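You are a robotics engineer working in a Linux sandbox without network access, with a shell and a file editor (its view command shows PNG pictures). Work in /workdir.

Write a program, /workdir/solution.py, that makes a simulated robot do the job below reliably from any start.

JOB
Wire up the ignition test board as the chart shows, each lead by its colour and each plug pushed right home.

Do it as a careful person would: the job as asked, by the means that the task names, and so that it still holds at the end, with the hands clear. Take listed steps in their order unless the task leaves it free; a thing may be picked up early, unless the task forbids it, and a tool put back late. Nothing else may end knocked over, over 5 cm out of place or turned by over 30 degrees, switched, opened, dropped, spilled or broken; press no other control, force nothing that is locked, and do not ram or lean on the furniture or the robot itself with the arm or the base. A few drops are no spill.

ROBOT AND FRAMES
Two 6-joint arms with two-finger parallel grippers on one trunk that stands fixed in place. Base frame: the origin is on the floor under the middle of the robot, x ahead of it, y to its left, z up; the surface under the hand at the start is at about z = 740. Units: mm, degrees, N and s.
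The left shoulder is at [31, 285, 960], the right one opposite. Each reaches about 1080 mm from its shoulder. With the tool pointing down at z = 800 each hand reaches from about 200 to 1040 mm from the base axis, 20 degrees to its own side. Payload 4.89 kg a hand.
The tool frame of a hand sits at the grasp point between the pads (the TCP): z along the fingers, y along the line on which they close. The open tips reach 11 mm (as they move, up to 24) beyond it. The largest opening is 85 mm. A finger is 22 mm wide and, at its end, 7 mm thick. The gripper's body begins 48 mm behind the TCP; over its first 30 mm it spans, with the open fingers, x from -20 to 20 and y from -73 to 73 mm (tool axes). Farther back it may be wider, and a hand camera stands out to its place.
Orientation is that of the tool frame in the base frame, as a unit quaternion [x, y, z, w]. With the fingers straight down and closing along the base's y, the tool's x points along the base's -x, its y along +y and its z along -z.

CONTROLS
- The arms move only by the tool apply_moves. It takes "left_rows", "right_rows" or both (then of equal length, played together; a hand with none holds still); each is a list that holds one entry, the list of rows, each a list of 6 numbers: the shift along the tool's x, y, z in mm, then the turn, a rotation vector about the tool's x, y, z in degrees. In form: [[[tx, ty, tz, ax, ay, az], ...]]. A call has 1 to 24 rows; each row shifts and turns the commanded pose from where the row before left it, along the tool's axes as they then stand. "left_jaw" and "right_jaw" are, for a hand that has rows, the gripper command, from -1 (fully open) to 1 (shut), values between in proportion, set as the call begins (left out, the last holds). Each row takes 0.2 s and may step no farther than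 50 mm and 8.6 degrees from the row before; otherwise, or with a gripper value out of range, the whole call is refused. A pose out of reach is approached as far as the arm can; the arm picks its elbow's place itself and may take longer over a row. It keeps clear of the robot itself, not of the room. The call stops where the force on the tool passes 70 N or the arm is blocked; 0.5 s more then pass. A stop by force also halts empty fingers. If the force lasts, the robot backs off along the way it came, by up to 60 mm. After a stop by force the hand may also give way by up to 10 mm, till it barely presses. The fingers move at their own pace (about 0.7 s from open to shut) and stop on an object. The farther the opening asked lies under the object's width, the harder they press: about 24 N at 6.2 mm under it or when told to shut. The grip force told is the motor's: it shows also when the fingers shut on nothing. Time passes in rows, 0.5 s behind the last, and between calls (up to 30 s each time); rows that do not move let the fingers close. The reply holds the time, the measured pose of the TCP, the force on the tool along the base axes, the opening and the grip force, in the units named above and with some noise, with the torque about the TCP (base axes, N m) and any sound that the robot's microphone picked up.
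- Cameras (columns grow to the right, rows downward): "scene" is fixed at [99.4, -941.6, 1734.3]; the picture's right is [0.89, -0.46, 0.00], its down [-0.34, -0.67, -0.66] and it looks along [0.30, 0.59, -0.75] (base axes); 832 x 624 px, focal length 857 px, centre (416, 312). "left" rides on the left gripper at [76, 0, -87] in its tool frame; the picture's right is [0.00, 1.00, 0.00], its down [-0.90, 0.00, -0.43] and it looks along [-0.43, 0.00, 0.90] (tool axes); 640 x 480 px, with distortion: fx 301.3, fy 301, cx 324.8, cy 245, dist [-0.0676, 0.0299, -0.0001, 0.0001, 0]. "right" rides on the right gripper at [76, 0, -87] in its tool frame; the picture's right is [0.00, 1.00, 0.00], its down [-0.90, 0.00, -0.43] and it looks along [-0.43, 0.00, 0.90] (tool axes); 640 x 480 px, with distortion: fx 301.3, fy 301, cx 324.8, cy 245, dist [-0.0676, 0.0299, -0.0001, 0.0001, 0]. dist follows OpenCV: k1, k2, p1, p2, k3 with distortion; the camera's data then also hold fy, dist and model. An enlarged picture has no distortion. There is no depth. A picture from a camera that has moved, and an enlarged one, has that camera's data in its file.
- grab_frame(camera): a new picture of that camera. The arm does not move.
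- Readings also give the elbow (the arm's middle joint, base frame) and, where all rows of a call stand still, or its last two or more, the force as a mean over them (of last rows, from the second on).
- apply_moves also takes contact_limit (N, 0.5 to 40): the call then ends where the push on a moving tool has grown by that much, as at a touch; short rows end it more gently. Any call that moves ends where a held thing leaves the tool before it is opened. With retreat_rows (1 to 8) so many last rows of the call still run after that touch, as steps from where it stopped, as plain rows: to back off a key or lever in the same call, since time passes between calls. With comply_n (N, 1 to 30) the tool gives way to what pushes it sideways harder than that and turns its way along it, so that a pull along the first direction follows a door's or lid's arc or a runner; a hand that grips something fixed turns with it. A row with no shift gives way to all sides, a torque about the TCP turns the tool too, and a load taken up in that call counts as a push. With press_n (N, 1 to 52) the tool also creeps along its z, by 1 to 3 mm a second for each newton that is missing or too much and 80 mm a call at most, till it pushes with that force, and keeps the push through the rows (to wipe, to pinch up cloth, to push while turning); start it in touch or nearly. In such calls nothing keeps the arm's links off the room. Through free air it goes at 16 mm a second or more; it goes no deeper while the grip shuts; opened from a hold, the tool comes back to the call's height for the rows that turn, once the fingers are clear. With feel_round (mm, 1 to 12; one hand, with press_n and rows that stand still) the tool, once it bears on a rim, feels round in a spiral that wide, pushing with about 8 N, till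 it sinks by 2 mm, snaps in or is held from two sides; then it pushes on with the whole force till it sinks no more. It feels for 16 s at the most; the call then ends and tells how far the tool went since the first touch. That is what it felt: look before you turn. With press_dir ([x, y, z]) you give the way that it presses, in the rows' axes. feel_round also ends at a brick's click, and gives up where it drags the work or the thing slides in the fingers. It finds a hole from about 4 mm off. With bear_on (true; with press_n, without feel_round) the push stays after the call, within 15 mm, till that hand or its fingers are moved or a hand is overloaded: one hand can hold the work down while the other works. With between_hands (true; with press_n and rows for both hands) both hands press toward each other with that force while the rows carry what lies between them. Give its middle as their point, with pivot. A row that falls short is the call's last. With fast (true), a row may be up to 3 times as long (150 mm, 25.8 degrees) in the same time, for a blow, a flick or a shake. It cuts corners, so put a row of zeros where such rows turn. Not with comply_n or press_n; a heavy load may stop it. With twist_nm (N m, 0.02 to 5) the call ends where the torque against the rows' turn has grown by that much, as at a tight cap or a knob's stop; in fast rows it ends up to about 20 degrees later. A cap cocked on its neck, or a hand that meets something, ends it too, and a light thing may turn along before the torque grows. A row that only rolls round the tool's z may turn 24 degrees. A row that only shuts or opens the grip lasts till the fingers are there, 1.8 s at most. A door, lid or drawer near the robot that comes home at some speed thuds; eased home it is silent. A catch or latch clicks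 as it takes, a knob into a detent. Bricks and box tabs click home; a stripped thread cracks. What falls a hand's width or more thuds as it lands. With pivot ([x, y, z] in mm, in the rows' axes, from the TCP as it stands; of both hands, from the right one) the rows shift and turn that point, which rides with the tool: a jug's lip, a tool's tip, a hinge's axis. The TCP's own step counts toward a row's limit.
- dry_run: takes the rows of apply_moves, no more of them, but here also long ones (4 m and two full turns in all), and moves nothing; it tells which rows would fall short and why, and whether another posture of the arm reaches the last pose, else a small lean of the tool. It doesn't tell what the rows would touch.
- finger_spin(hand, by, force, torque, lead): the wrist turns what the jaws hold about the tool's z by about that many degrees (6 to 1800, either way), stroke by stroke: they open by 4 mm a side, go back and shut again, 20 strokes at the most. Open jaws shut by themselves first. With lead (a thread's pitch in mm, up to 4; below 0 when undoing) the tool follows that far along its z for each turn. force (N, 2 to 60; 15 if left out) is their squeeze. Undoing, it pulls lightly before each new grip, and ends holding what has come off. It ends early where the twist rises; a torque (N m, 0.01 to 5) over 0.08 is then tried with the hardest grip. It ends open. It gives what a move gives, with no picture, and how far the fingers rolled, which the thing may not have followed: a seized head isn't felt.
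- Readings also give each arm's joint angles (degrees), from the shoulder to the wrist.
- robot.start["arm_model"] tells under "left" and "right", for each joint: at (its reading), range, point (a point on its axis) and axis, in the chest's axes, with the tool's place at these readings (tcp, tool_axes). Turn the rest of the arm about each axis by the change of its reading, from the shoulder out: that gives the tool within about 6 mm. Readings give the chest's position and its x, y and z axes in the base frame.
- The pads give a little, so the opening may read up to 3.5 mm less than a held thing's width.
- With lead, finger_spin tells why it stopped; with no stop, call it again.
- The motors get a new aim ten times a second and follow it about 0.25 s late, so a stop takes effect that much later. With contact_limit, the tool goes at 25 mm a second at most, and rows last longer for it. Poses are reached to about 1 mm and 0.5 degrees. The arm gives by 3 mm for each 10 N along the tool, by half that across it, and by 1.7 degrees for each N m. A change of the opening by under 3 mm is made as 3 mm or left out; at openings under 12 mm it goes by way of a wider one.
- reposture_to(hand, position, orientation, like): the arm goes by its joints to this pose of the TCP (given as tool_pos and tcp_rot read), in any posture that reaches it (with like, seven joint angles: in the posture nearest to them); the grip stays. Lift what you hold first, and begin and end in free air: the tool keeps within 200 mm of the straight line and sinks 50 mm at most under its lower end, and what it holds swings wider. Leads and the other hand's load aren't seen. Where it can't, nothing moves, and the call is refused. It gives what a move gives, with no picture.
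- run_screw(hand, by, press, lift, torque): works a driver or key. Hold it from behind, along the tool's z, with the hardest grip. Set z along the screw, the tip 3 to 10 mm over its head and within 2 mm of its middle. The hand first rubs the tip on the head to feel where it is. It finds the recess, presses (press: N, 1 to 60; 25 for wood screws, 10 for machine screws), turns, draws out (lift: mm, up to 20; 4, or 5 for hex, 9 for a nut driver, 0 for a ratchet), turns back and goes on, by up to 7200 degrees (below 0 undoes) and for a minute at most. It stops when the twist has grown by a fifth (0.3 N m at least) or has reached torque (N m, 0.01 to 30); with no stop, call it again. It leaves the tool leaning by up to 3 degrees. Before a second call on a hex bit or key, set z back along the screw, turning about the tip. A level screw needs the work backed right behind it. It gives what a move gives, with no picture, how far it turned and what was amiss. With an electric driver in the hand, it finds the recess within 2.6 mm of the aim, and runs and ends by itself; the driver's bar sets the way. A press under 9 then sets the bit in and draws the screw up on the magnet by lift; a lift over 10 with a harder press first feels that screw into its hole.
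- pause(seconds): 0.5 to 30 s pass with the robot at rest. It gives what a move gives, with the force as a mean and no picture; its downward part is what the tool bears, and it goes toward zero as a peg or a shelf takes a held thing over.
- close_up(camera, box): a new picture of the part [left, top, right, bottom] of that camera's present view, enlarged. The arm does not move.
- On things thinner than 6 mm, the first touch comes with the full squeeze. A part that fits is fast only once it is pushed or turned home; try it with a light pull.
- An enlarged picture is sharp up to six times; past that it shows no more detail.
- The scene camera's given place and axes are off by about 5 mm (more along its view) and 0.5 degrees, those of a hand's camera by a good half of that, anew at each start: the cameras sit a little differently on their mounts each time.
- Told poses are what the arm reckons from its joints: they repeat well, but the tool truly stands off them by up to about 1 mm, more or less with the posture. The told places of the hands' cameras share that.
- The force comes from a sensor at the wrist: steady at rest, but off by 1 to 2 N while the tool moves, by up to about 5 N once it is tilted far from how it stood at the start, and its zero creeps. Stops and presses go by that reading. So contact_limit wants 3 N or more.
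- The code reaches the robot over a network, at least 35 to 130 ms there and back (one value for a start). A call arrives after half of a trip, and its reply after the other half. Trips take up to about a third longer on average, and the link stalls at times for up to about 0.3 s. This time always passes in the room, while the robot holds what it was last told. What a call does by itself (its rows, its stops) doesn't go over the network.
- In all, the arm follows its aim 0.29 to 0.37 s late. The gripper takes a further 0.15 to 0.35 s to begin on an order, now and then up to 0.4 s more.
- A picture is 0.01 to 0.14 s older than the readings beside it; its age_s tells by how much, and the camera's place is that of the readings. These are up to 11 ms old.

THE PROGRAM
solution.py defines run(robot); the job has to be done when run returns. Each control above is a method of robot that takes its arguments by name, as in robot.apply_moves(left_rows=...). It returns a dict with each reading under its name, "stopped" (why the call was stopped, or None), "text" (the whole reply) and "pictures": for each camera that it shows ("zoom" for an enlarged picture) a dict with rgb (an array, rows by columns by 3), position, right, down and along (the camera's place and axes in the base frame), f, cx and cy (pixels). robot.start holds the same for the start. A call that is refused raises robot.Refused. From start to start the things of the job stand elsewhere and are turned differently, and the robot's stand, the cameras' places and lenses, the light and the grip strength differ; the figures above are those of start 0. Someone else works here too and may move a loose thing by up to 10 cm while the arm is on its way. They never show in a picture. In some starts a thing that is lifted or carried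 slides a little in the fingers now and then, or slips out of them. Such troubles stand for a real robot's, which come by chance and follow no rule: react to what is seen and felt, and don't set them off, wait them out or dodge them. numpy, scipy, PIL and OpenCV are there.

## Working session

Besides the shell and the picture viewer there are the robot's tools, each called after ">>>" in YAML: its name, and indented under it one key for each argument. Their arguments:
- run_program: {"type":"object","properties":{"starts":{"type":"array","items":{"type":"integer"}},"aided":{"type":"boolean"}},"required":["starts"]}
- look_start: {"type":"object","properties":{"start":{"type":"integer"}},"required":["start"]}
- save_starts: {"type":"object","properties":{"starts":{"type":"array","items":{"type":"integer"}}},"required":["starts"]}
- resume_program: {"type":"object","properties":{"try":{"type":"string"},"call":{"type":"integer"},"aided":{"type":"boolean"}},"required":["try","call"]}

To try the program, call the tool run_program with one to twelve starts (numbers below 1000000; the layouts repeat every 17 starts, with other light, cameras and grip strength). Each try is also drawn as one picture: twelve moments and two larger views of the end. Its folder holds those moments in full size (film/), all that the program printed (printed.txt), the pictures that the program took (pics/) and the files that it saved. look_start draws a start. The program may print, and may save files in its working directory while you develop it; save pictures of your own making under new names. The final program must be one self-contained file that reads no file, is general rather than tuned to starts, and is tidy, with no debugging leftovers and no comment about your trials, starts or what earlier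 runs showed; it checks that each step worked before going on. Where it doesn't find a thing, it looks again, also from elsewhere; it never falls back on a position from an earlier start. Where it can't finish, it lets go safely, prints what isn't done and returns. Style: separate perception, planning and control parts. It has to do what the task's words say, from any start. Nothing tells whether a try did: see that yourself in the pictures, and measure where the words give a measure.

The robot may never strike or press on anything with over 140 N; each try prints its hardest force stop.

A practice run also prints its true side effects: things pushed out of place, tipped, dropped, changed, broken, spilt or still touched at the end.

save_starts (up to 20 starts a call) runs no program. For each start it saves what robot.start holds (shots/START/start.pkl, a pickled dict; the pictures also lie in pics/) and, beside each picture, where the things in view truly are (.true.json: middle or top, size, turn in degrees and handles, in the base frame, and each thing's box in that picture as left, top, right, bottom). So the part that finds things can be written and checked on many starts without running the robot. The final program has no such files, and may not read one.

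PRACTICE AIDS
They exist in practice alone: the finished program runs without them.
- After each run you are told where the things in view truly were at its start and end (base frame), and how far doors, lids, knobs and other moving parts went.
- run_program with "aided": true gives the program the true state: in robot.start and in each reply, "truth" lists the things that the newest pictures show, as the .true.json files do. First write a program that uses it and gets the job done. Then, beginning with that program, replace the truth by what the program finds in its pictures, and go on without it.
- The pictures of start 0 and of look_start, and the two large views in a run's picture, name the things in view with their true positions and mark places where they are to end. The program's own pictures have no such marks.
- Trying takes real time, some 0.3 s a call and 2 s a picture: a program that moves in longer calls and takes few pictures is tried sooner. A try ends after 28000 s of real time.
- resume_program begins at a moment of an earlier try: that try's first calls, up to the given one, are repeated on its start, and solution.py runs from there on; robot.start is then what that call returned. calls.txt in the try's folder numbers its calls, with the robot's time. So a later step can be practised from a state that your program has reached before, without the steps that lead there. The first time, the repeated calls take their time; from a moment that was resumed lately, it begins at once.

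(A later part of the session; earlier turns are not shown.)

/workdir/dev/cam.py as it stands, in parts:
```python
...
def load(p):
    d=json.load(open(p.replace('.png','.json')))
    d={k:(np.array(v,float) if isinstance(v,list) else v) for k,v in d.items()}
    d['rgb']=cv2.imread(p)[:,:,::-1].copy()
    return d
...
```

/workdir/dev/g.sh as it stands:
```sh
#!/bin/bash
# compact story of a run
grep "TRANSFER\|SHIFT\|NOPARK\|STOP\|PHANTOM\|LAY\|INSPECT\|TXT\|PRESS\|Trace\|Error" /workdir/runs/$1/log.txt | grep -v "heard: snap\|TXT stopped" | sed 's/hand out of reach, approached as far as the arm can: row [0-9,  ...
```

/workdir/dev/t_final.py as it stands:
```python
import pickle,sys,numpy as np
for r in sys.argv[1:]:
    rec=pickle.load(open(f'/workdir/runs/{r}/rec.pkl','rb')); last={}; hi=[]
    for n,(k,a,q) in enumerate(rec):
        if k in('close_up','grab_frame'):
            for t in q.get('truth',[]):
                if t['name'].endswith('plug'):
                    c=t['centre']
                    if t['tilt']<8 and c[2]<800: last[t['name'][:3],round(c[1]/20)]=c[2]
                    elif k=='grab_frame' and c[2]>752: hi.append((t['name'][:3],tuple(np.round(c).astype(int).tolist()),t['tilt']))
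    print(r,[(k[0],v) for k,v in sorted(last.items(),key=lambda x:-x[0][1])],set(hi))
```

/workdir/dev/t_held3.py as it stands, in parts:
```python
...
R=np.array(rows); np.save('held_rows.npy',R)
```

>>> run_program:
  starts: [34,35,36,37,38,39,40,41,42,44]
  aided: true

```text
start 34: the program ran to its end; ended at 678 s after 470 calls; force stops 0; side effects: none; picture: runs/015_start34/film.png
truly, at the start (base frame, mm): yellow lead middle [470.0, 137.0, 742.0]; yellow plug middle [470.0, 298.0, 746.0], turned 180.0 degrees; yellow plug middle [469.0, -22.0, 746.0], turned 180.0 degrees; black lead middle [412.0, 112.0, 742.0]; black plug middle [420.0, 271.0, 746.0], turned 177.0 degrees; black plug middle [404.0, -48.0, 746.0], turned 177.0 degrees; blue lead middle [359.0, 60.0, 742.0]; blue plug middle [378.0, 218.0, 746.0], turned 173.0 degrees; blue plug middle [340.0, -99.0, 746.0], turned 173.0 degrees; green lead middle [447.0, -297.0, 742.0]; green plug middle [466.0, -138.0, 746.0], turned 173.0 degrees; green plug middle [428.0, -456.0, 746.0], turned 173.0 degrees; red lead middle [396.0, -298.0, 742.0]; red plug middle [416.0, -139.0, 746.0], turned 173.0 degrees; red plug middle [375.0, -456.0, 746.0], turned 173.0 degrees; wiring chart middle [818.0, -119.0, 873.0], turned -94.0 degrees
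truly, at the end (base frame, mm): yellow lead middle [606.0, 202.0, 875.0]; yellow plug middle [581.0, 250.0, 791.0], turned -14.0 degrees; yellow plug middle [581.0, 165.0, 791.0], turned 173.0 degrees; black lead middle [584.0, 100.0, 818.0]; black plug middle [581.0, 10.0, 791.0], turned 14.0 degrees; black plug middle [581.0, 125.0, 791.0], turned 174.0 degrees; blue lead middle [571.0, 24.0, 832.0]; blue plug middle [581.0, -80.0, 791.0], turned 44.0 degrees; blue plug middle [581.0, 85.0, 791.0], turned 174.0 degrees; green lead middle [565.0, -199.0, 820.0]; green plug middle [581.0, -210.0, 791.0], turned -10.0 degrees; green plug middle [581.0, -120.0, 791.0], turned 164.0 degrees; red lead middle [585.0, -269.0, 826.0]; red plug middle [581.0, -355.0, 791.0], turned 15.0 degrees; red plug middle [581.0, -250.0, 791.0], turned -177.0 degrees; scrap tray middle [545.0, 625.0, 754.0], turned -90.0 degrees
All five leads are plugged in as the chart shows.
[470 t678 p152] cpu 52 MB 368 T 10 S 0 P 0

start 35: the program ran to its end; ended at 853 s after 549 calls; force stops 0; side effects: none; picture: runs/015_start35/film.png
truly, at the start (base frame, mm): yellow lead middle [378.0, 235.0, 743.0]; yellow plug middle [395.0, 394.0, 746.0], turned 174.0 degrees; yellow plug middle [365.0, 77.0, 746.0], turned -5.0 degrees; black lead middle [367.0, 292.0, 743.0]; black plug middle [379.0, 451.0, 746.0], turned -4.0 degrees; black plug middle [356.0, 133.0, 746.0], turned 180.0 degrees; blue lead middle [345.0, 173.0, 742.0]; blue plug middle [371.0, 331.0, 746.0], turned -10.0 degrees; blue plug middle [319.0, 15.0, 746.0], turned 171.0 degrees; green lead middle [399.0, -175.0, 742.0]; green plug middle [392.0, -15.0, 746.0], turned -177.0 degrees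; green plug middle [407.0, -334.0, 746.0], turned -177.0 degrees; red lead middle [305.0, -132.0, 742.0]; red plug middle [265.0, 23.0, 746.0], turned -166.0 degrees; red plug middle [344.0, -287.0, 746.0], turned -166.0 degrees; wiring chart middle [726.0, 98.0, 873.0], turned -86.0 degrees
truly, at the end (base frame, mm): yellow lead middle [466.0, 240.0, 822.0]; yellow plug middle [481.0, 215.0, 791.0], turned 14.0 degrees; yellow plug middle [481.0, 300.0, 791.0], turned -45.0 degrees; black lead middle [468.0, 153.0, 834.0]; black plug middle [481.0, 60.0, 791.0], turned 20.0 degrees; black plug middle [481.0, 175.0, 791.0], turned -3.0 degrees; blue lead middle [482.0, 71.0, 835.0]; blue plug middle [481.0, -30.0, 791.0], turned 13.0 degrees; green lead middle [483.0, -77.0, 836.0]; green plug middle [481.0, -160.0, 791.0], turned 15.0 degrees; green plug middle [481.0, -70.0, 791.0], turned 169.0 degrees; red lead middle [486.0, -224.0, 827.0]; red plug middle [481.0, -305.0, 791.0], turned -46.0 degrees; red plug middle [481.0, -200.0, 791.0], turned 164.0 degrees; scrap tray middle [445.0, 675.0, 754.0], turned -90.0 degrees; base gasket middle [320.0, -708.0, 760.0], turned -90.0 degrees
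All five leads are plugged in as the chart shows.
[549 t853 p171] cpu 58 MB 373 T 10 S 4 P 0

start 36: the program ran to its end; ended at 819 s after 537 calls; force stops 0; side effects: none; picture: runs/015_start36/film.png
truly, at the start (base frame, mm): yellow lead middle [332.0, 117.0, 742.0]; yellow plug middle [336.0, 277.0, 746.0], turned -2.0 degrees; yellow plug middle [329.0, -43.0, 746.0], turned 179.0 degrees; black lead middle [368.0, 216.0, 743.0]; black plug middle [378.0, 375.0, 746.0], turned -180.0 degrees; black plug middle [357.0, 57.0, 746.0], turned -3.0 degrees; blue lead middle [355.0, 273.0, 742.0]; blue plug middle [326.0, 427.0, 746.0], turned -173.0 degrees; blue plug middle [379.0, 118.0, 746.0], turned 2.0 degrees; green lead middle [279.0, -94.0, 743.0]; green plug middle [297.0, 62.0, 746.0], turned -12.0 degrees; green plug middle [273.0, -252.0, 746.0], turned 178.0 degrees; red lead middle [302.0, -172.0, 742.0]; red plug middle [302.0, -14.0, 746.0], turned 176.0 degrees; red plug middle [308.0, -331.0, 746.0], turned -178.0 degrees; wiring chart middle [714.0, -96.0, 873.0], turned -87.0 degrees
truly, at the end (base frame, mm): yellow lead middle [501.0, 256.0, 877.0]; yellow plug middle [481.0, 300.0, 791.0], turned 14.0 degrees; yellow plug middle [481.0, 215.0, 791.0], turned -169.0 degrees; black lead middle [522.0, 118.0, 821.0]; black plug middle [481.0, 175.0, 791.0], turned -15.0 degrees; blue lead middle [500.0, 37.0, 851.0]; blue plug middle [481.0, 135.0, 791.0], turned 2.0 degrees; blue plug middle [481.0, -30.0, 791.0], turned -162.0 degrees; green lead middle [486.0, -78.0, 825.0]; green plug middle [481.0, -160.0, 791.0], turned 42.0 degrees; green plug middle [481.0, -70.0, 791.0], turned 165.0 degrees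; red lead middle [482.0, -220.0, 825.0]; red plug middle [481.0, -305.0, 791.0], turned 21.0 degrees; red plug middle [481.0, -200.0, 791.0], turned 167.0 degrees; scrap tray middle [445.0, 675.0, 754.0], turned -90.0 degrees; base gasket middle [320.0, -708.0, 760.0], turned -90.0 degrees
All five leads are plugged in as the chart shows.
[537 t818 p166] cpu 58 MB 372 T 10 S 2 P 0

start 37: the program ran to its end; ended at 1021 s after 642 calls; force stops 0; side effects: none; picture: runs/015_start37/film.png
truly, at the start (base frame, mm): yellow lead middle [417.0, 157.0, 742.0]; yellow plug middle [420.0, 317.0, 746.0], turned 179.0 degrees; yellow plug middle [414.0, -3.0, 746.0], turned 179.0 degrees; black lead middle [360.0, 272.0, 742.0]; black plug middle [376.0, 113.0, 746.0], turned -174.0 degrees; blue lead middle [317.0, 179.0, 742.0]; blue plug middle [349.0, 22.0, 746.0], turned -169.0 degrees; green lead middle [424.0, -255.0, 742.0]; green plug middle [412.0, -95.0, 746.0], turned -176.0 degrees; green plug middle [435.0, -415.0, 746.0], turned -176.0 degrees; red lead middle [258.0, -147.0, 742.0]; red plug middle [289.0, 10.0, 746.0], turned 169.0 degrees; red plug middle [228.0, -304.0, 746.0], turned 169.0 degrees; wiring chart middle [735.0, -89.0, 873.0], turned -87.0 degrees
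truly, at the end (base frame, mm): yellow lead middle [513.0, 262.0, 870.0]; yellow plug middle [481.0, 300.0, 791.0], turned 44.0 degrees; yellow plug middle [481.0, 215.0, 791.0], turned 171.0 degrees; black lead middle [518.0, 104.0, 859.0]; black plug middle [481.0, 175.0, 791.0], turned 15.0 degrees; black plug middle [481.0, 60.0, 791.0], turned -149.0 degrees; blue lead middle [510.0, 48.0, 857.0]; blue plug middle [481.0, 135.0, 791.0], turned 4.0 degrees; blue plug middle [481.0, -30.0, 791.0], turned -142.0 degrees; green lead middle [464.0, -151.0, 823.0]; green plug middle [481.0, -160.0, 791.0], turned 3.0 degrees; green plug middle [481.0, -70.0, 791.0], turned 161.0 degrees; red lead middle [483.0, -219.0, 832.0]; red plug middle [481.0, -305.0, 791.0], turned -18.0 degrees; red plug middle [481.0, -200.0, 791.0], turned -121.0 degrees; scrap tray middle [445.0, 675.0, 754.0], turned -90.0 degrees
All five leads are plugged in as the chart shows.
[642 t1021 p213] cpu 89 MB 375 T 10 S 4 P 0

start 38: the program ran to its end; ended at 863 s after 520 calls; force stops 0; side effects: none; picture: runs/015_start38/film.png
truly, at the start (base frame, mm): yellow lead middle [303.0, 44.0, 742.0]; yellow plug middle [338.0, 201.0, 746.0], turned -6.0 degrees; yellow plug middle [252.0, -108.0, 746.0], turned 161.0 degrees; black lead middle [363.0, 102.0, 742.0]; black plug middle [371.0, 261.0, 746.0], turned 179.0 degrees; black plug middle [355.0, -58.0, 746.0], turned 177.0 degrees; blue lead middle [242.0, 178.0, 742.0]; blue plug middle [229.0, 337.0, 746.0], turned -175.0 degrees; blue plug middle [256.0, 18.0, 746.0], turned -175.0 degrees; green lead middle [288.0, -204.0, 742.0]; green plug middle [305.0, -45.0, 746.0], turned 174.0 degrees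; green plug middle [271.0, -363.0, 746.0], turned 174.0 degrees; red lead middle [348.0, -267.0, 742.0]; red plug middle [389.0, -112.0, 746.0], turned 165.0 degrees; red plug middle [307.0, -421.0, 746.0], turned 165.0 degrees; wiring chart middle [722.0, -20.0, 873.0], turned -91.0 degrees
truly, at the end (base frame, mm): yellow lead middle [467.0, 171.0, 818.0]; yellow plug middle [481.0, 165.0, 791.0], turned 5.0 degrees; yellow plug middle [481.0, 250.0, 791.0], turned 173.0 degrees; black lead middle [502.0, 48.0, 869.0]; black plug middle [481.0, 125.0, 792.0], turned -1.0 degrees; black plug middle [481.0, 10.0, 791.0], turned 163.0 degrees; blue lead middle [515.0, -6.0, 847.0]; blue plug middle [481.0, 85.0, 791.0], turned 31.0 degrees; blue plug middle [481.0, -80.0, 791.0], turned -167.0 degrees; green lead middle [492.0, -163.0, 880.0]; green plug middle [481.0, -120.0, 791.0], turned -12.0 degrees; green plug middle [481.0, -210.0, 791.0], turned -125.0 degrees; red lead middle [493.0, -327.0, 870.0]; red plug middle [481.0, -250.0, 791.0], turned -25.0 degrees; red plug middle [481.0, -355.0, 791.0], turned 164.0 degrees; scrap tray middle [445.0, 625.0, 754.0], turned -90.0 degrees
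All five leads are plugged in as the chart shows.
[520 t862 p158] cpu 62 MB 365 T 10 S 3 P 1

start 39: the program ran to its end; ended at 822 s after 516 calls; force stops 0; side effects: none; picture: runs/015_start39/film.png
truly, at the start (base frame, mm): yellow lead middle [372.0, 202.0, 742.0]; yellow plug middle [357.0, 361.0, 746.0], turned -175.0 degrees; yellow plug middle [385.0, 44.0, 746.0], turned -176.0 degrees; black lead middle [391.0, 253.0, 744.0]; black plug middle [411.0, 411.0, 746.0], turned -2.0 degrees; black plug middle [325.0, 113.0, 746.0], turned 144.0 degrees; blue lead middle [312.0, 269.0, 742.0]; blue plug middle [348.0, 425.0, 746.0], turned 167.0 degrees; blue plug middle [276.0, 113.0, 746.0], turned 167.0 degrees; green lead middle [300.0, -145.0, 743.0]; green plug middle [341.0, 11.0, 746.0], turned -12.0 degrees; green plug middle [269.0, -302.0, 746.0], turned 179.0 degrees; red lead middle [290.0, -180.0, 742.0]; red plug middle [262.0, -25.0, 746.0], turned -172.0 degrees; red plug middle [313.0, -335.0, 746.0], turned -1.0 degrees; wiring chart middle [757.0, -44.0, 873.0], turned -90.0 degrees
truly, at the end (base frame, mm): yellow lead middle [509.0, 258.0, 873.0]; yellow plug middle [481.0, 300.0, 791.0], turned 24.0 degrees; yellow plug middle [481.0, 215.0, 791.0], turned 179.0 degrees; black lead middle [509.0, 108.0, 869.0]; black plug middle [481.0, 175.0, 791.0], turned 16.0 degrees; black plug middle [481.0, 60.0, 791.0], turned -135.0 degrees; blue lead middle [498.0, 39.0, 862.0]; blue plug middle [481.0, 135.0, 791.0], turned 0.0 degrees; blue plug middle [481.0, -30.0, 791.0], turned -166.0 degrees; green lead middle [512.0, -116.0, 872.0]; green plug middle [481.0, -70.0, 791.0], turned 15.0 degrees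; green plug middle [481.0, -160.0, 791.0], turned 166.0 degrees; red lead middle [477.0, -219.0, 828.0]; red plug middle [481.0, -305.0, 791.0], turned 13.0 degrees; red plug middle [481.0, -200.0, 791.0], turned 175.0 degrees; scrap tray middle [445.0, 675.0, 754.0], turned -90.0 degrees
Not done: the plug in BATTERY PLUS wasn't seen to be home
[516 t822 p157] cpu 49 MB 366 T 10 S 0 P 1

start 40: the program ran to its end; ended at 858 s after 550 calls; force stops 0; side effects: none; picture: runs/015_start40/film.png
truly, at the start (base frame, mm): yellow lead middle [313.0, 99.0, 744.0]; yellow plug middle [287.0, 254.0, 746.0], turned -177.0 degrees; yellow plug middle [339.0, -56.0, 746.0], turned 3.0 degrees; black lead middle [348.0, 258.0, 742.0]; black plug middle [323.0, 416.0, 746.0], turned -171.0 degrees; black plug middle [373.0, 100.0, 746.0], turned -171.0 degrees; blue lead middle [287.0, 147.0, 743.0]; blue plug middle [238.0, 297.0, 746.0], turned -167.0 degrees; blue plug middle [368.0, 9.0, 746.0], turned -24.0 degrees; green lead middle [404.0, -276.0, 742.0]; green plug middle [370.0, -120.0, 746.0], turned -167.0 degrees; green plug middle [440.0, -432.0, 746.0], turned -167.0 degrees; red lead middle [308.0, -243.0, 742.0]; red plug middle [297.0, -83.0, 746.0], turned -176.0 degrees; red plug middle [319.0, -403.0, 746.0], turned -176.0 degrees; wiring chart middle [752.0, -70.0, 873.0], turned -85.0 degrees
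truly, at the end (base frame, mm): yellow lead middle [478.0, 224.0, 816.0]; yellow plug middle [481.0, 215.0, 791.0], turned 16.0 degrees; yellow plug middle [481.0, 300.0, 791.0], turned 171.0 degrees; black lead middle [486.0, 146.0, 822.0]; black plug middle [481.0, 60.0, 791.0], turned -2.0 degrees; black plug middle [481.0, 175.0, 791.0], turned -179.0 degrees; blue lead middle [504.0, 39.0, 848.0]; blue plug middle [481.0, 135.0, 791.0], turned 28.0 degrees; blue plug middle [481.0, -30.0, 791.0], turned 176.0 degrees; green lead middle [460.0, -151.0, 827.0]; green plug middle [481.0, -160.0, 791.0], turned -4.0 degrees; green plug middle [481.0, -70.0, 791.0], turned 155.0 degrees; red lead middle [489.0, -225.0, 830.0]; red plug middle [481.0, -305.0, 791.0], turned -45.0 degrees; red plug middle [481.0, -200.0, 791.0], turned 149.0 degrees; scrap tray middle [445.0, 675.0, 754.0], turned -90.0 degrees
All five leads are plugged in as the chart shows.
[550 t858 p177] cpu 69 MB 383 T 10 S 3 P 0

start 41: the program ran to its end; ended at 809 s after 494 calls; force stops 0; side effects: none; picture: runs/015_start41/film.png
truly, at the start (base frame, mm): yellow lead middle [363.0, 146.0, 742.0]; yellow plug middle [361.0, 306.0, 746.0], turned -179.0 degrees; yellow plug middle [366.0, -14.0, 746.0], turned -179.0 degrees; black lead middle [275.0, 128.0, 742.0]; black plug middle [301.0, 286.0, 746.0], turned 171.0 degrees; black plug middle [249.0, -30.0, 746.0], turned 171.0 degrees; blue lead middle [322.0, 279.0, 742.0]; blue plug middle [349.0, 436.0, 746.0], turned 170.0 degrees; blue plug middle [294.0, 121.0, 746.0], turned 170.0 degrees; green lead middle [406.0, -125.0, 742.0]; green plug middle [409.0, 34.0, 746.0], turned 179.0 degrees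; green plug middle [402.0, -285.0, 746.0], turned 179.0 degrees; red lead middle [300.0, -178.0, 742.0]; red plug middle [331.0, -21.0, 746.0], turned 169.0 degrees; red plug middle [268.0, -335.0, 746.0], turned 169.0 degrees; wiring chart middle [747.0, 14.0, 873.0], turned -88.0 degrees
truly, at the end (base frame, mm): yellow lead middle [506.0, 254.0, 875.0]; yellow plug middle [481.0, 300.0, 791.0], turned 15.0 degrees; yellow plug middle [481.0, 215.0, 791.0], turned 179.0 degrees; black lead middle [493.0, 95.0, 869.0]; black plug middle [481.0, 175.0, 791.0], turned 3.0 degrees; black plug middle [481.0, 60.0, 791.0], turned 151.0 degrees; blue lead middle [514.0, 41.0, 848.0]; blue plug middle [481.0, 135.0, 791.0], turned 4.0 degrees; blue plug middle [481.0, -30.0, 791.0], turned -150.0 degrees; green lead middle [467.0, -153.0, 823.0]; green plug middle [481.0, -160.0, 791.0], turned 0.0 degrees; green plug middle [481.0, -70.0, 791.0], turned 165.0 degrees; red lead middle [498.0, -277.0, 866.0]; red plug middle [481.0, -200.0, 791.0], turned 4.0 degrees; red plug middle [481.0, -305.0, 791.0], turned 135.0 degrees; base gasket middle [320.0, -708.0, 760.0], turned -90.0 degrees
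All five leads are plugged in as the chart shows.
[494 t809 p153] cpu 54 MB 372 T 10 S 2 P 0

start 42: the program ran to its end; ended at 764 s after 505 calls; force stops 0; side effects: none; picture: runs/015_start42/film.png
truly, at the start (base frame, mm): yellow lead middle [427.0, 251.0, 742.0]; yellow plug middle [451.0, 410.0, 746.0], turned 171.0 degrees; yellow plug middle [403.0, 93.0, 746.0], turned 171.0 degrees; black lead middle [273.0, 102.0, 742.0]; black plug middle [299.0, 260.0, 746.0], turned 171.0 degrees; black plug middle [247.0, -56.0, 746.0], turned 171.0 degrees; blue lead middle [341.0, 194.0, 742.0]; blue plug middle [349.0, 354.0, 746.0], turned 177.0 degrees; blue plug middle [333.0, 34.0, 746.0], turned 177.0 degrees; green lead middle [400.0, -209.0, 742.0]; green plug middle [398.0, -50.0, 746.0], turned -179.0 degrees; green plug middle [403.0, -370.0, 746.0], turned -179.0 degrees; red lead middle [349.0, -200.0, 742.0]; red plug middle [358.0, -40.0, 746.0], turned 177.0 degrees; red plug middle [341.0, -360.0, 746.0], turned 177.0 degrees; wiring chart middle [711.0, -70.0, 873.0], turned -89.0 degrees
truly, at the end (base frame, mm): yellow lead middle [497.0, 232.0, 814.0]; yellow plug middle [481.0, 300.0, 791.0], turned 42.0 degrees; yellow plug middle [481.0, 215.0, 791.0], turned 178.0 degrees; black lead middle [485.0, 150.0, 831.0]; black plug middle [481.0, 60.0, 791.0], turned 13.0 degrees; black plug middle [481.0, 175.0, 791.0], turned -179.0 degrees; blue lead middle [504.0, 42.0, 863.0]; blue plug middle [481.0, 135.0, 791.0], turned -2.0 degrees; blue plug middle [481.0, -30.0, 791.0], turned -154.0 degrees; green lead middle [479.0, -78.0, 837.0]; green plug middle [481.0, -160.0, 791.0], turned 19.0 degrees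; green plug middle [481.0, -70.0, 791.0], turned 179.0 degrees; red lead middle [504.0, -273.0, 867.0]; red plug middle [481.0, -200.0, 791.0], turned 1.0 degrees; red plug middle [481.0, -305.0, 791.0], turned 138.0 degrees; scrap tray middle [445.0, 675.0, 754.0], turned -90.0 degrees
All five leads are plugged in as the chart shows.
[505 t764 p160] cpu 55 MB 370 T 10 S 2 P 0

start 44: the program ran to its end; ended at 889 s after 573 calls; force stops 0; side effects: none; picture: runs/015_start44/film.png
truly, at the start (base frame, mm): yellow lead middle [384.0, 238.0, 743.0]; yellow plug middle [400.0, 382.0, 746.0], turned 152.0 degrees; yellow plug middle [394.0, 87.0, 746.0], turned -11.0 degrees; black lead middle [370.0, 290.0, 743.0]; black plug middle [369.0, 449.0, 746.0], turned -2.0 degrees; black plug middle [367.0, 132.0, 746.0], turned 177.0 degrees; blue lead middle [347.0, 77.0, 742.0]; blue plug middle [356.0, 236.0, 746.0], turned 178.0 degrees; blue plug middle [338.0, -83.0, 746.0], turned 177.0 degrees; green lead middle [301.0, -159.0, 744.0]; green plug middle [232.0, -16.0, 746.0], turned 25.0 degrees; green plug middle [370.0, -303.0, 746.0], turned -153.0 degrees; red lead middle [359.0, -322.0, 742.0]; red plug middle [352.0, -162.0, 746.0], turned 2.0 degrees; red plug middle [364.0, -481.0, 746.0], turned -178.0 degrees; wiring chart middle [743.0, 39.0, 873.0], turned -87.0 degrees
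truly, at the end (base frame, mm): yellow lead middle [511.0, 268.0, 870.0]; yellow plug middle [481.0, 300.0, 791.0], turned 59.0 degrees; yellow plug middle [481.0, 215.0, 791.0], turned -172.0 degrees; black lead middle [504.0, 105.0, 868.0]; black plug middle [481.0, 60.0, 791.0], turned -166.0 degrees; blue lead middle [479.0, 72.0, 830.0]; blue plug middle [481.0, -30.0, 791.0], turned -16.0 degrees; blue plug middle [481.0, 135.0, 791.0], turned -167.0 degrees; green lead middle [487.0, -152.0, 818.0]; green plug middle [481.0, -160.0, 791.0], turned 15.0 degrees; green plug middle [481.0, -70.0, 791.0], turned -161.0 degrees; red lead middle [502.0, -252.0, 867.0]; red plug middle [481.0, -305.0, 791.0], turned -30.0 degrees; red plug middle [481.0, -200.0, 791.0], turned -104.0 degrees; scrap tray middle [445.0, 675.0, 754.0], turned -90.0 degrees; base gasket middle [320.0, -708.0, 760.0], turned -90.0 degrees
All five leads are plugged in as the chart shows.
[573 t889 p173] cpu 58 MB 371 T 10 S 3 P 2
```

```bash
cd /workdir; python dev/t_final.py 015_start{35,36,37,38,39,44} | cut -c1-400; tail -12 runs/015_start39/log.txt | cut -c1-150; for s in 38 39 44; do echo == $s; grep -B7 -A2 PRESS_DOWN runs/015_start$s/log.txt | grep -v "held\|watch" | cut -c1-170; done; grep "standing black" runs/015_start38/log.txt; dev/g.sh 015_start37
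```

```text
015_start35 [('yel', 791.0), ('yel', 791.0), ('bla', 791.0), ('blu', 791.0), ('bla', 791.0), ('blu', 791.0), ('gre', 791.0), ('gre', 791.0), ('red', 791.0), ('red', 791.0)] {('bla', (436, 339, 753), 50)}
015_start36 [('yel', 791.0), ('yel', 791.0), ('bla', 791.0), ('blu', 791.0), ('bla', 791.0), ('blu', 791.0), ('gre', 791.0), ('gre', 791.0), ('red', 791.0), ('red', 791.0)] set()
015_start37 [('yel', 791.0), ('yel', 791.0), ('bla', 791.0), ('blu', 791.0), ('bla', 791.0), ('blu', 791.0), ('gre', 791.0), ('gre', 791.0), ('red', 791.0), ('red', 791.0)] set()
015_start38 [('yel', 791.0), ('yel', 791.0), ('bla', 792.0), ('blu', 791.0), ('bla', 791.0), ('blu', 791.0), ('gre', 791.0), ('gre', 791.0), ('red', 791.0), ('red', 791.0)] set()
015_start39 [('yel', 791.0), ('yel', 791.0), ('bla', 791.0), ('blu', 791.0), ('bla', 791.0), ('blu', 791.0), ('gre', 791.0), ('gre', 791.0), ('red', 791.0), ('red', 791.0)] set()
015_start44 [('yel', 791.0), ('yel', 791.0), ('bla', 791.0), ('blu', 791.0), ('bla', 791.0), ('blu', 791.0), ('gre', 791.0), ('gre', 791.0), ('red', 791.0), ('red', 791.0)] set()
[498 t791 p155]   nogo left [ 393.9 -304.9  940. ] 0 38 at [ 381.6  520.5 1027.9]
[498 t791 p155]   nogo right [ 405.4 -347.9  940. ] 30 38 at [ 393.9 -199.4  939.8]
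[498 t791 p155]   nogo left [ 405.4 -347.9  940. ] 30 38 at [ 381.6  520.5 1027.9]
[500 t794 p156]   standing red 1.25  err[-1.1  0.  -1. ] truetilt89
[512 t815 p156]   PRESS_DOWN -51.5/-1/o19 -4.0/-0/o19 -4.1/-0/o8 -4.0/-0/o8 3.0/10/o12 3.1/16/o11 3.1/21/o12 3.3/28/o12 3.0/3/o12 2.3/0/o22 -43.9/-1/o
[513 t817 p156]   nogo right [ 393.9 -304.9  940. ] 0 38 at [ 414.1 -304.3  939.4]
[513 t817 p156]   nogo left [ 393.9 -304.9  940. ] 0 38 at [ 381.8  520.2 1027.9]
[513 t817 p156]   nogo right [ 405.4 -347.9  940. ] 30 38 at [ 414.1 -304.3  939.4]
[513 t817 p156]   nogo left [ 405.4 -347.9  940. ] 30 38 at [ 381.8  520.2 1027.9]
[515 t819 p157]   standing red 1.75  err[-1.1  0.  -1. ] truetilt88
[515 t819 p157] INSPECT ['BATTERY PLUS']
[516 t822 p157] cpu 49 MB 366
== 38
[480 t798 p147]   standing blue -0.75  err[-0.6  1.8 -1.2] truetilt89
[482 t804 p147] TRANSFER -> True
[482 t804 p147]   stepped {'green': 0, 'red': 0, 'black': 0, 'yellow': 0, 'blue': 0} 62
[484 t807 p148]   standing yellow 0.25  err[-1.   1.8 -1.2] truetilt89
[486 t809 p149]   standing yellow 0.25  err[-0.9  1.8 -1.2] truetilt90
[488 t811 p150]   standing black 0.5  err[-0.9  1.8 -2.2] truetilt89
[490 t813 p151]   standing blue 1.5  err[-0.8  1.8 -2.2] truetilt90
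[502 t834 p151]   PRESS_DOWN -51.3/1/o20 -4.5/1/o20 -3.7/1/o20 -3.7/1/o8 -3.8/1/o8 0.2/14/o8 -0.1/21/o1 -0.1/26/o1 -0.4/3/o1 0.5/1/o22 -47.5/0/o22
[505 t837 p152]   standing blue 0.75  err[-0.8  1.8 -1.2] truetilt88
[505 t837 p152]   nogo left [394.3  11.7 939.9] 0 38 at [393.7  87.6 940.1]
== 39
[496 t789 p154]   standing green 0.25  err[-0.9  0.  -1. ] truetilt89
[498 t791 p155]   standing red 0.25  err[-1.  0. -1.] truetilt90
[498 t791 p155]   nogo right [ 393.9 -304.9  940. ] 0 38 at [ 393.9 -199.4  939.8]
[498 t791 p155]   nogo left [ 393.9 -304.9  940. ] 0 38 at [ 381.6  520.5 1027.9]
[498 t791 p155]   nogo right [ 405.4 -347.9  940. ] 30 38 at [ 393.9 -199.4  939.8]
[498 t791 p155]   nogo left [ 405.4 -347.9  940. ] 30 38 at [ 381.6  520.5 1027.9]
[500 t794 p156]   standing red 1.25  err[-1.1  0.  -1. ] truetilt89
[512 t815 p156]   PRESS_DOWN -51.5/-1/o19 -4.0/-0/o19 -4.1/-0/o8 -4.0/-0/o8 3.0/10/o12 3.1/16/o11 3.1/21/o12 3.3/28/o12 3.0/3/o12 2.3/0/o22 -43.9/-1/o22
[513 t817 p156]   nogo right [ 393.9 -304.9  940. ] 0 38 at [ 414.1 -304.3  939.4]
[513 t817 p156]   nogo left [ 393.9 -304.9  940. ] 0 38 at [ 381.8  520.2 1027.9]
== 44
[518 t806 p161]   standing yellow -0.5  err[ 0.3  0.3 -0.4] truetilt89
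[520 t811 p161] TRANSFER -> True
[520 t811 p161]   stepped {'blue': 0, 'green': 0, 'red': 0, 'black': 0, 'yellow': 0} 57
[520 t811 p161]   nogo left [395.3 300.2 940.7] 0 38 at [ 379.2  520.2 1029.8]
[520 t811 p161]   nogo right [395.3 300.2 940.7] 0 38 at [403.2 221.6 894.8]
[520 t811 p161]   nogo left [406.8 257.2 940.7] 30 38 at [ 379.2  520.2 1029.8]
[523 t818 p162]   standing yellow 1.5  err[ 0.3  0.3 -0.4] truetilt89
[536 t839 p162]   PRESS_DOWN -51.7/1/o20 -3.6/0/o20 -4.0/0/o20 -4.2/1/o20 -4.3/1/o8 -4.3/1/o8 0.9/12/o8 1.1/19/o8 1.3/27/o8 0.6/3/o7 1.6/0/o22 -46.4/0/o22
[537 t840 p162]   nogo left [395.3 300.2 940.7] 0 38 at [414.5 300.5 942.3]
[537 t840 p162]   nogo right [395.3 300.2 940.7] 0 38 at [ 380.1 -520.4 1029.2]
--
[554 t860 p170]   standing green 0.5  err[ 0.6  0.3 -0.4] truetilt89
[556 t862 p171]   standing red 0.75  err[ 0.6  0.3 -0.4] truetilt89
[556 t862 p171]   nogo right [ 395.7 -304.8  940.7] 0 38 at [ 395.2 -200.   940.9]
[556 t862 p171]   nogo left [ 395.7 -304.8  940.7] 0 38 at [ 378.4  519.9 1029. ]
[556 t862 p171]   nogo right [ 407.3 -347.8  940.7] 30 38 at [ 395.2 -200.   940.9]
[556 t862 p171]   nogo left [ 407.3 -347.8  940.7] 30 38 at [ 378.4  519.9 1029. ]
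[558 t864 p172]   standing red 1.25  err[ 0.7  0.3 -0.4] truetilt89
[569 t882 p172]   PRESS_DOWN -51.8/-1/o22 -4.2/-0/o22 -4.2/-0/o8 -4.2/-0/o8 0.2/15/o8 0.4/20/o8 0.5/26/o8 -0.1/3/o8 1.0/0/o22 -47.3/-1/o22
[570 t884 p172]   nogo right [ 395.7 -304.8  940.7] 0 38 at [ 415.5 -303.9  942.6]
[570 t884 p172]   nogo left [ 395.7 -304.8  940.7] 0 38 at [ 378.3  520.2 1028.9]
[278 t478 p86]   standing black -1.0  err[-0.9  1.8 -2.2] truetilt89
[319 t541 p99]   standing black -1.0  err[-0.7  1.8 -1.2] truetilt89
[488 t811 p150]   standing black 0.5  err[-0.9  1.8 -2.2] truetilt89
[508 t842 p153]   standing black 0.5  err[-0.7  1.8 -1.2] truetilt90
[30 t50 p15] TRANSFER blue [ -31. -193.9 6.2] yaw101 tilt-2 s0.57 CDI PULSE c0.22 right 45 0 => True
[79 t128 p29] TRANSFER blue [ 297. -145.1 6.3] yaw-147 tilt0 s0.58 STATOR PULSE c0.00 right 45 0 => True
[121 t198 p41] TRANSFER red [ 598.5 -250.6 5.5] yaw-100 tilt0 s0.63 REGULATOR DC c0.28 right 45 60 => True
[161 t261 p53] TRANSFER red [ 355.6 -152.2 5.6] yaw162 tilt0 s0.54 BATTERY PLUS c0.00 left 45 -30 => True
[206 t329 p67] SHIFT black [ 180.9 -106.1 -20.8] open 25 to [ 210.9 -158. -17.8] yaw-83>-93 cost0.36
[225 t364 p73] TRANSFER black [ -98.8 -136.4 5.6] yaw92 tilt0 s0.49 CDI KEY c0.18 right 45 15 => True
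[272 t442 p86] TRANSFER black [ 225.4 -152.4 6.5] yaw-175 tilt-0 s0.32 SWITCH OFF c0.00 left 45 0 => True
[315 t504 p100] SHIFT yellow [ 32.8 -65.4 -20.8] open 16 to [ -27.7 -131.9 -17.8] yaw79>87 cost0.78
[334 t540 p104] TRANSFER yellow [229.9 -75.7 5.5] yaw-72 tilt-0 s0.40 CDI COIL c0.21 left 45 0 => True
[374 t602 p117] PHANTOM yellow [ -74.9 -122.8 5.5] yaw151 tilt-0 s0.38
[447 t721 p153] SHIFT green [708.2 -46.2 -20.8] open 25 to [ 648.2 -134. -17.8] yaw-86>-104 cost0.91
[464 t755 p157] SHIFT green [ 634.8 -130.1 -18.2] open 25 to [ 635.3 -176.7 -15.2] yaw75>68 cost0.51
[481 t787 p161] TRANSFER green [363.8 -65.2 6. ] yaw72 tilt-1 s0.51 REGULATOR AC c0.26 right 45 0 => True
[521 t849 p173] TRANSFER green [ 628.6 -152.8 5.7] yaw-154 tilt1 s0.55 STATOR CHARGE c0.00 right 45 0 => True
[576 t922 p192] TRANSFER yellow [ -74.8 -123. 5.6] yaw150 tilt-0 s0.42 COIL IN c0.00 right 45 30 => True
[641 t1018 p213] INSPECT []
```

```bash
cd /workdir; grep -B9 -A1 "^\[278 " runs/015_start38/log.txt | cut -c1-170; grep -h "  push" runs/015_start38/log.txt | cut -c1-140; python - <<'EOF'
import pickle,glob,numpy as np
from collections import Counter
for r in sorted(glob.glob('/workdir/runs/01[345]_*/rec.pkl')):
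    rec=pickle.load(open(r,'rb')); C=Counter()
    for k,a,q in rec:
        for t in q.get('truth',[]) if k in('close_up','grab_frame') else []:
            if t['name'].endswith('plug') and t['tilt']<8 and t['centre'][2]<797: C[t['centre'][2],tuple(t['foot_top_z'])]+=1
    if len(C)>1: print(r.split('/')[3],dict(C))
EOF
```

```text
[249 t435 p79]   track black [371.1 260.1 746. ] yaw88 tilt0 s0.70 d [-0.   0.1 -0. ]  err[-0.7  4.1 -0. ] truetilt0
[253 t441 p80]   track black [370.9 260.5 746. ] yaw88 tilt0 s0.67 d [-0.2  0.4 -0. ]  err[-0.8  4.5 -0. ] truetilt0
[255 t444 p80]   pick (array([-3.1,  0. , 24.4]), 45) open 12.3 grip 43.9 z 765.5
[263 t459 p82]   held black [478.4 128.  826.9] yaw75 tilt90 s0.44 d [-1.1  0.7  1.5] dtip [-1.1  0.8  1.5]  err[-0.5  2.1 -2.1] truetilt89
[263 t459 p82]   watch True True offs [('left', array([-0.1, -0.3, -0.2])), ('right', array([1.9, 1.3, 0.7]))] 110 43
[267 t462 p84]   held black [480.2 126.9 810. ] yaw159 tilt89 s0.49 d [0.1 0.2 0.1] dtip [-0.4  0.2  0.1]  err[-0.9  2.  -2. ] truetilt89
[267 t462 p84]   line_up True miss [-0.4  0.3  3.2]
[271 t470 p84]   TXT heard: snap
[273 t473 p84]   push True -2.1/1 4.0/6 7.5/14 11.1/13* 11.2/19 11.2/24 F [ 0.4  3.3 24.1]
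[278 t478 p86]   standing black -1.0  err[-0.9  1.8 -2.2] truetilt89
[280 t484 p86] TRANSFER -> True
[58 t102 p22]   push True -1.1/-1 5.1/3 11.4/7* 11.5/14 11.6/20 F [-2.1  0.1 20.1]
[115 t204 p38]   push True -1.4/-2 4.6/5 8.0/13 11.9/12* 11.9/16 12.0/24 F [-3.  -3.2 23.7]
[154 t269 p50]   push True -1.2/-1 4.4/5 11.3/6* 11.7/11 11.8/17 11.8/22 F [-1.6 -1.5 22.3]
[229 t403 p70]   push True -1.0/-1 5.7/3 8.0/14 12.0/12* 12.0/17 12.1/25 F [-0.7  0.9 24.7]
[273 t473 p84]   push True -2.1/1 4.0/6 7.5/14 11.1/13* 11.2/19 11.2/24 F [ 0.4  3.3 24.1]
[314 t536 p97]   push True -1.4/1 3.8/6 7.4/15 11.5/12* 11.6/18 11.6/22 F [-1.8  2.5 22.4]
[355 t601 p109]   push True -1.2/1 5.3/6 11.7/9* 11.7/14 11.7/22 F [-1.4  4.8 22.1]
[393 t661 p121]   push True -1.1/1 4.7/7 11.9/9* 11.9/14 12.0/20 12.0/25 F [-3.2  5.9 25.2]
[437 t731 p133]   push True -1.3/2 4.0/7 10.6/11* 10.6/17 10.6/22 10.6/30 F [-2.4  7.8 29.8]
[475 t794 p145]   push True -1.4/-2 4.3/5 11.6/6* 11.8/11 11.8/16 11.8/22 F [-5.9 -3.3 22.3]
013_start19 {(791.0, (773.0, 809.0)): 723, (791.0, (773.0, 810.0)): 12}
013_start32 {(791.0, (773.0, 809.0)): 657, (791.0, (773.0, 810.0)): 48}
014_start27 {(791.0, (773.0, 809.0)): 982, (791.0, (773.0, 810.0)): 64}
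015_start38 {(791.0, (773.0, 809.0)): 619, (792.0, (774.0, 810.0)): 92}
015_start39 {(791.0, (773.0, 809.0)): 721, (791.0, (773.0, 810.0)): 1}
```

```bash
cd /workdir; python - <<'EOF'
import pickle,numpy as np
from scipy.spatial.transform import Rotation as R
np.set_printoptions(precision=1,suppress=True,linewidth=200)
def show(run,a,b):
    rec=pickle.load(open(f'/workdir/runs/{run}/rec.pkl','rb')); r0=None
    for i in range(a,b):
        n,k,q=rec[i]
        if n=='apply_moves':
            h='left' if 'left_rows' in k else 'right'; r=R.from_quat(q[h+'_tcp_rot']); r0=r0 or r
            print(i,h,np.array(q[h+'_tool_pos']),np.array(q[h+'_ft_force']),(r*r0.inv()).as_rotvec(degrees=True),q[h+'_opening'],'snap' in q['text'],[ (t['centre'],t['foot_top_z']) for t in q.get('truth',[]) if t['name']=='black plug'][:0])
        else: print(i,n,[(t['centre'],t['foot_top_z'],t['tilt']) for t in q.get('truth',[]) if t['name']=='black plug'])
show('015_start38',266,280); show('015_start38',307,320)
EOF
```

```text
266 close_up [([481.0, 125.0, 806.0], [788.0, 824.0], 1), ([356.0, -60.0, 746.0], [738.0, 754.0], 90)]
267 close_up [([481.0, 125.0, 806.0], [788.0, 824.0], 1), ([356.0, -60.0, 746.0], [738.0, 754.0], 90)]
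268 left [462.5 125.5 822.4] [0.1 1.7 0.6] [0. 0. 0.] 12.3 False []
269 left [462.1 125.9 816.2] [0.  2.7 6. ] [ 0.  -0.3  0. ] 12.3 False []
270 left [461.8 125.7 812.6] [-0.5  3.1 14.4] [-0.  -0.8  0.1] 12.3 False []
271 left [461.7 125.8 809. ] [ 0.5  2.2 12.6] [-0.1 -0.6 -0. ] 12.3 True []
272 left [461.7 125.8 808.9] [ 0.4  2.9 19.4] [-0.1 -0.7 -0. ] 12.3 False []
273 left [461.6 125.8 808.8] [ 0.4  3.3 24.1] [-0.  -0.9  0.1] 12.3 False []
274 left [461.9 125.8 809.1] [0.7 2.1 3.5] [ 0.  -0.1  0. ] 12.3 False []
275 left [462.  125.5 808.9] [0.5 0.6 3.8] [-0.   0.2  0. ] 21.9 False []
276 left [423.1 125.5 847. ] [0.7 1.5 0. ] [ 0.   0.4 -0.1] 21.9 False []
277 close_up [([481.0, 125.0, 792.0], [774.0, 810.0], 1), ([354.0, -62.0, 746.0], [738.0, 755.0], 88)]
278 close_up [([481.0, 125.0, 792.0], [774.0, 810.0], 1), ([354.0, -62.0, 746.0], [738.0, 755.0], 88)]
279 left [374.2 125.  897. ] [0.6 1.5 0.1] [0.1 0.2 0. ] 21.9 False []
307 close_up [([481.0, 125.0, 792.0], [774.0, 810.0], 1), ([481.0, 10.0, 806.0], [788.0, 824.0], 1)]
308 close_up [([481.0, 125.0, 792.0], [774.0, 810.0], 1), ([481.0, 10.0, 806.0], [788.0, 824.0], 1)]
309 left [463.   11.1 824. ] [0.2 1.7 0.9] [0. 0. 0.] 12.0 False []
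310 left [462.9  11.2 818.7] [0.2 2.6 6.5] [-0.1 -0.3  0.1] 12.0 False []
311 left [462.6  11.2 815. ] [ 0.   3.4 14.6] [-0.1 -0.8  0.1] 12.0 False []
312 left [462.6  11.3 810.9] [ 0.7  2.9 12. ] [-0.1 -0.6 -0. ] 12.0 True []
313 left [462.5  11.3 810.8] [-0.5  3.6 17.9] [-0.2 -0.9  0.2] 12.0 False []
314 left [462.4  11.3 810.7] [-1.8  2.5 22.4] [-0.4 -1.  -0. ] 12.0 False []
315 left [462.9  11.2 811. ] [1.3 1.7 4.5] [-0.1 -0.3 -0. ] 12.0 False []
316 left [463.1  10.9 809.7] [0.4 1.7 0.8] [-0.1 -0.3 -0. ] 21.6 False []
317 left [423.8  11.4 848.5] [0.8 1.5 0.2] [-0.1 -0.3 -0. ] 21.6 False []
318 close_up [([481.0, 125.0, 792.0], [774.0, 810.0], 1), ([481.0, 10.0, 791.0], [773.0, 809.0], 1)]
319 close_up [([481.0, 125.0, 792.0], [774.0, 810.0], 1), ([481.0, 10.0, 791.0], [773.0, 809.0], 1)]
```

```bash
cd /workdir && ls && ls dev src && wc -l src/*.py && cat dev/build.sh && ls dev/cfg.txt 2>&1
```

```text
dev
pics
runs
shots
solution.py
src
start0
dev:
_all.py
base0.py
build.sh
cam.py
cfg_old.txt
cross.pkl
ed.py
first0.pkl
first1.pkl
g.sh
h4_1.0.pkl
h4_1.4.pkl
held_011_start1.pkl
held_011_start10.pkl
held_011_start12.pkl
held_011_start14.pkl
held_011_start3.pkl
held_011_start4.pkl
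held_011_start6.pkl
held_011_start7.pkl
held_013_start17.pkl
held_013_start18.pkl
held_013_start19.pkl
held_013_start22.pkl
held_013_start25.pkl
held_013_start26.pkl
held_013_start28.pkl
held_013_start30.pkl
held_013_start32.pkl
held_013_start33.pkl
held_rows.npy
lib.py
mkdata.py
mkdata2.py
mkdata3.py
o0.txt
o1.txt
ph0.pkl
ph1.pkl
pics.py
replay.py
replay2.py
replay3.py
s1.png
s2.png
sheet.py
sight_011_start1.pkl
sight_011_start10.pkl
sight_011_start14.pkl
sight_011_start6.pkl
sight_011_start7.pkl
sight_013_start19.pkl
sight_013_start25.pkl
sight_014_start18.pkl
sight_014_start20.pkl
sight_014_start21.pkl
sight_014_start23.pkl
sight_014_start27.pkl
sight_014_start31.pkl
src013
survey.pkl
survey2.pkl
survey_main.txt
t_blk.py
t_board.py
t_col.py
t_cr2.py
t_cr3.py
t_cross.py
t_final.py
t_gap.py
t_geo.py
t_held.py
t_held2.py
t_held3.py
t_held4.py
t_held5.py
t_hist.py
t_lay.py
t_map.py
t_map2.py
t_meet.py
t_mem.py
t_ph.py
t_ph2.py
t_ph3.py
t_ph4.py
t_ph5.py
t_plan.py
t_plan2.py
t_plug.py
t_self.py
t_sight.py
t_unx.py
t_white.py
t_white2.py
t_white3.py
tail.txt

src:
a_head.py
b_view.py
c_board.py
d_leads.py
e_motion.py
f_plans.py
g_control.py
h_job.py
   80 src/a_head.py
  146 src/b_view.py
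  134 src/c_board.py
  328 src/d_leads.py
  282 src/e_motion.py
  324 src/f_plans.py
  176 src/g_control.py
  535 src/h_job.py
 2005 total
#!/bin/bash
cd /workdir
if [ "$1" = final ]; then cat src/*.py > solution.py; else cat src/*.py dev/tail.txt > solution.py; fi
python -c "exec(open('/workdir/solution.py').read())" && wc -l solution.py
ls: cannot access 'dev/cfg.txt': No such file or directory
```

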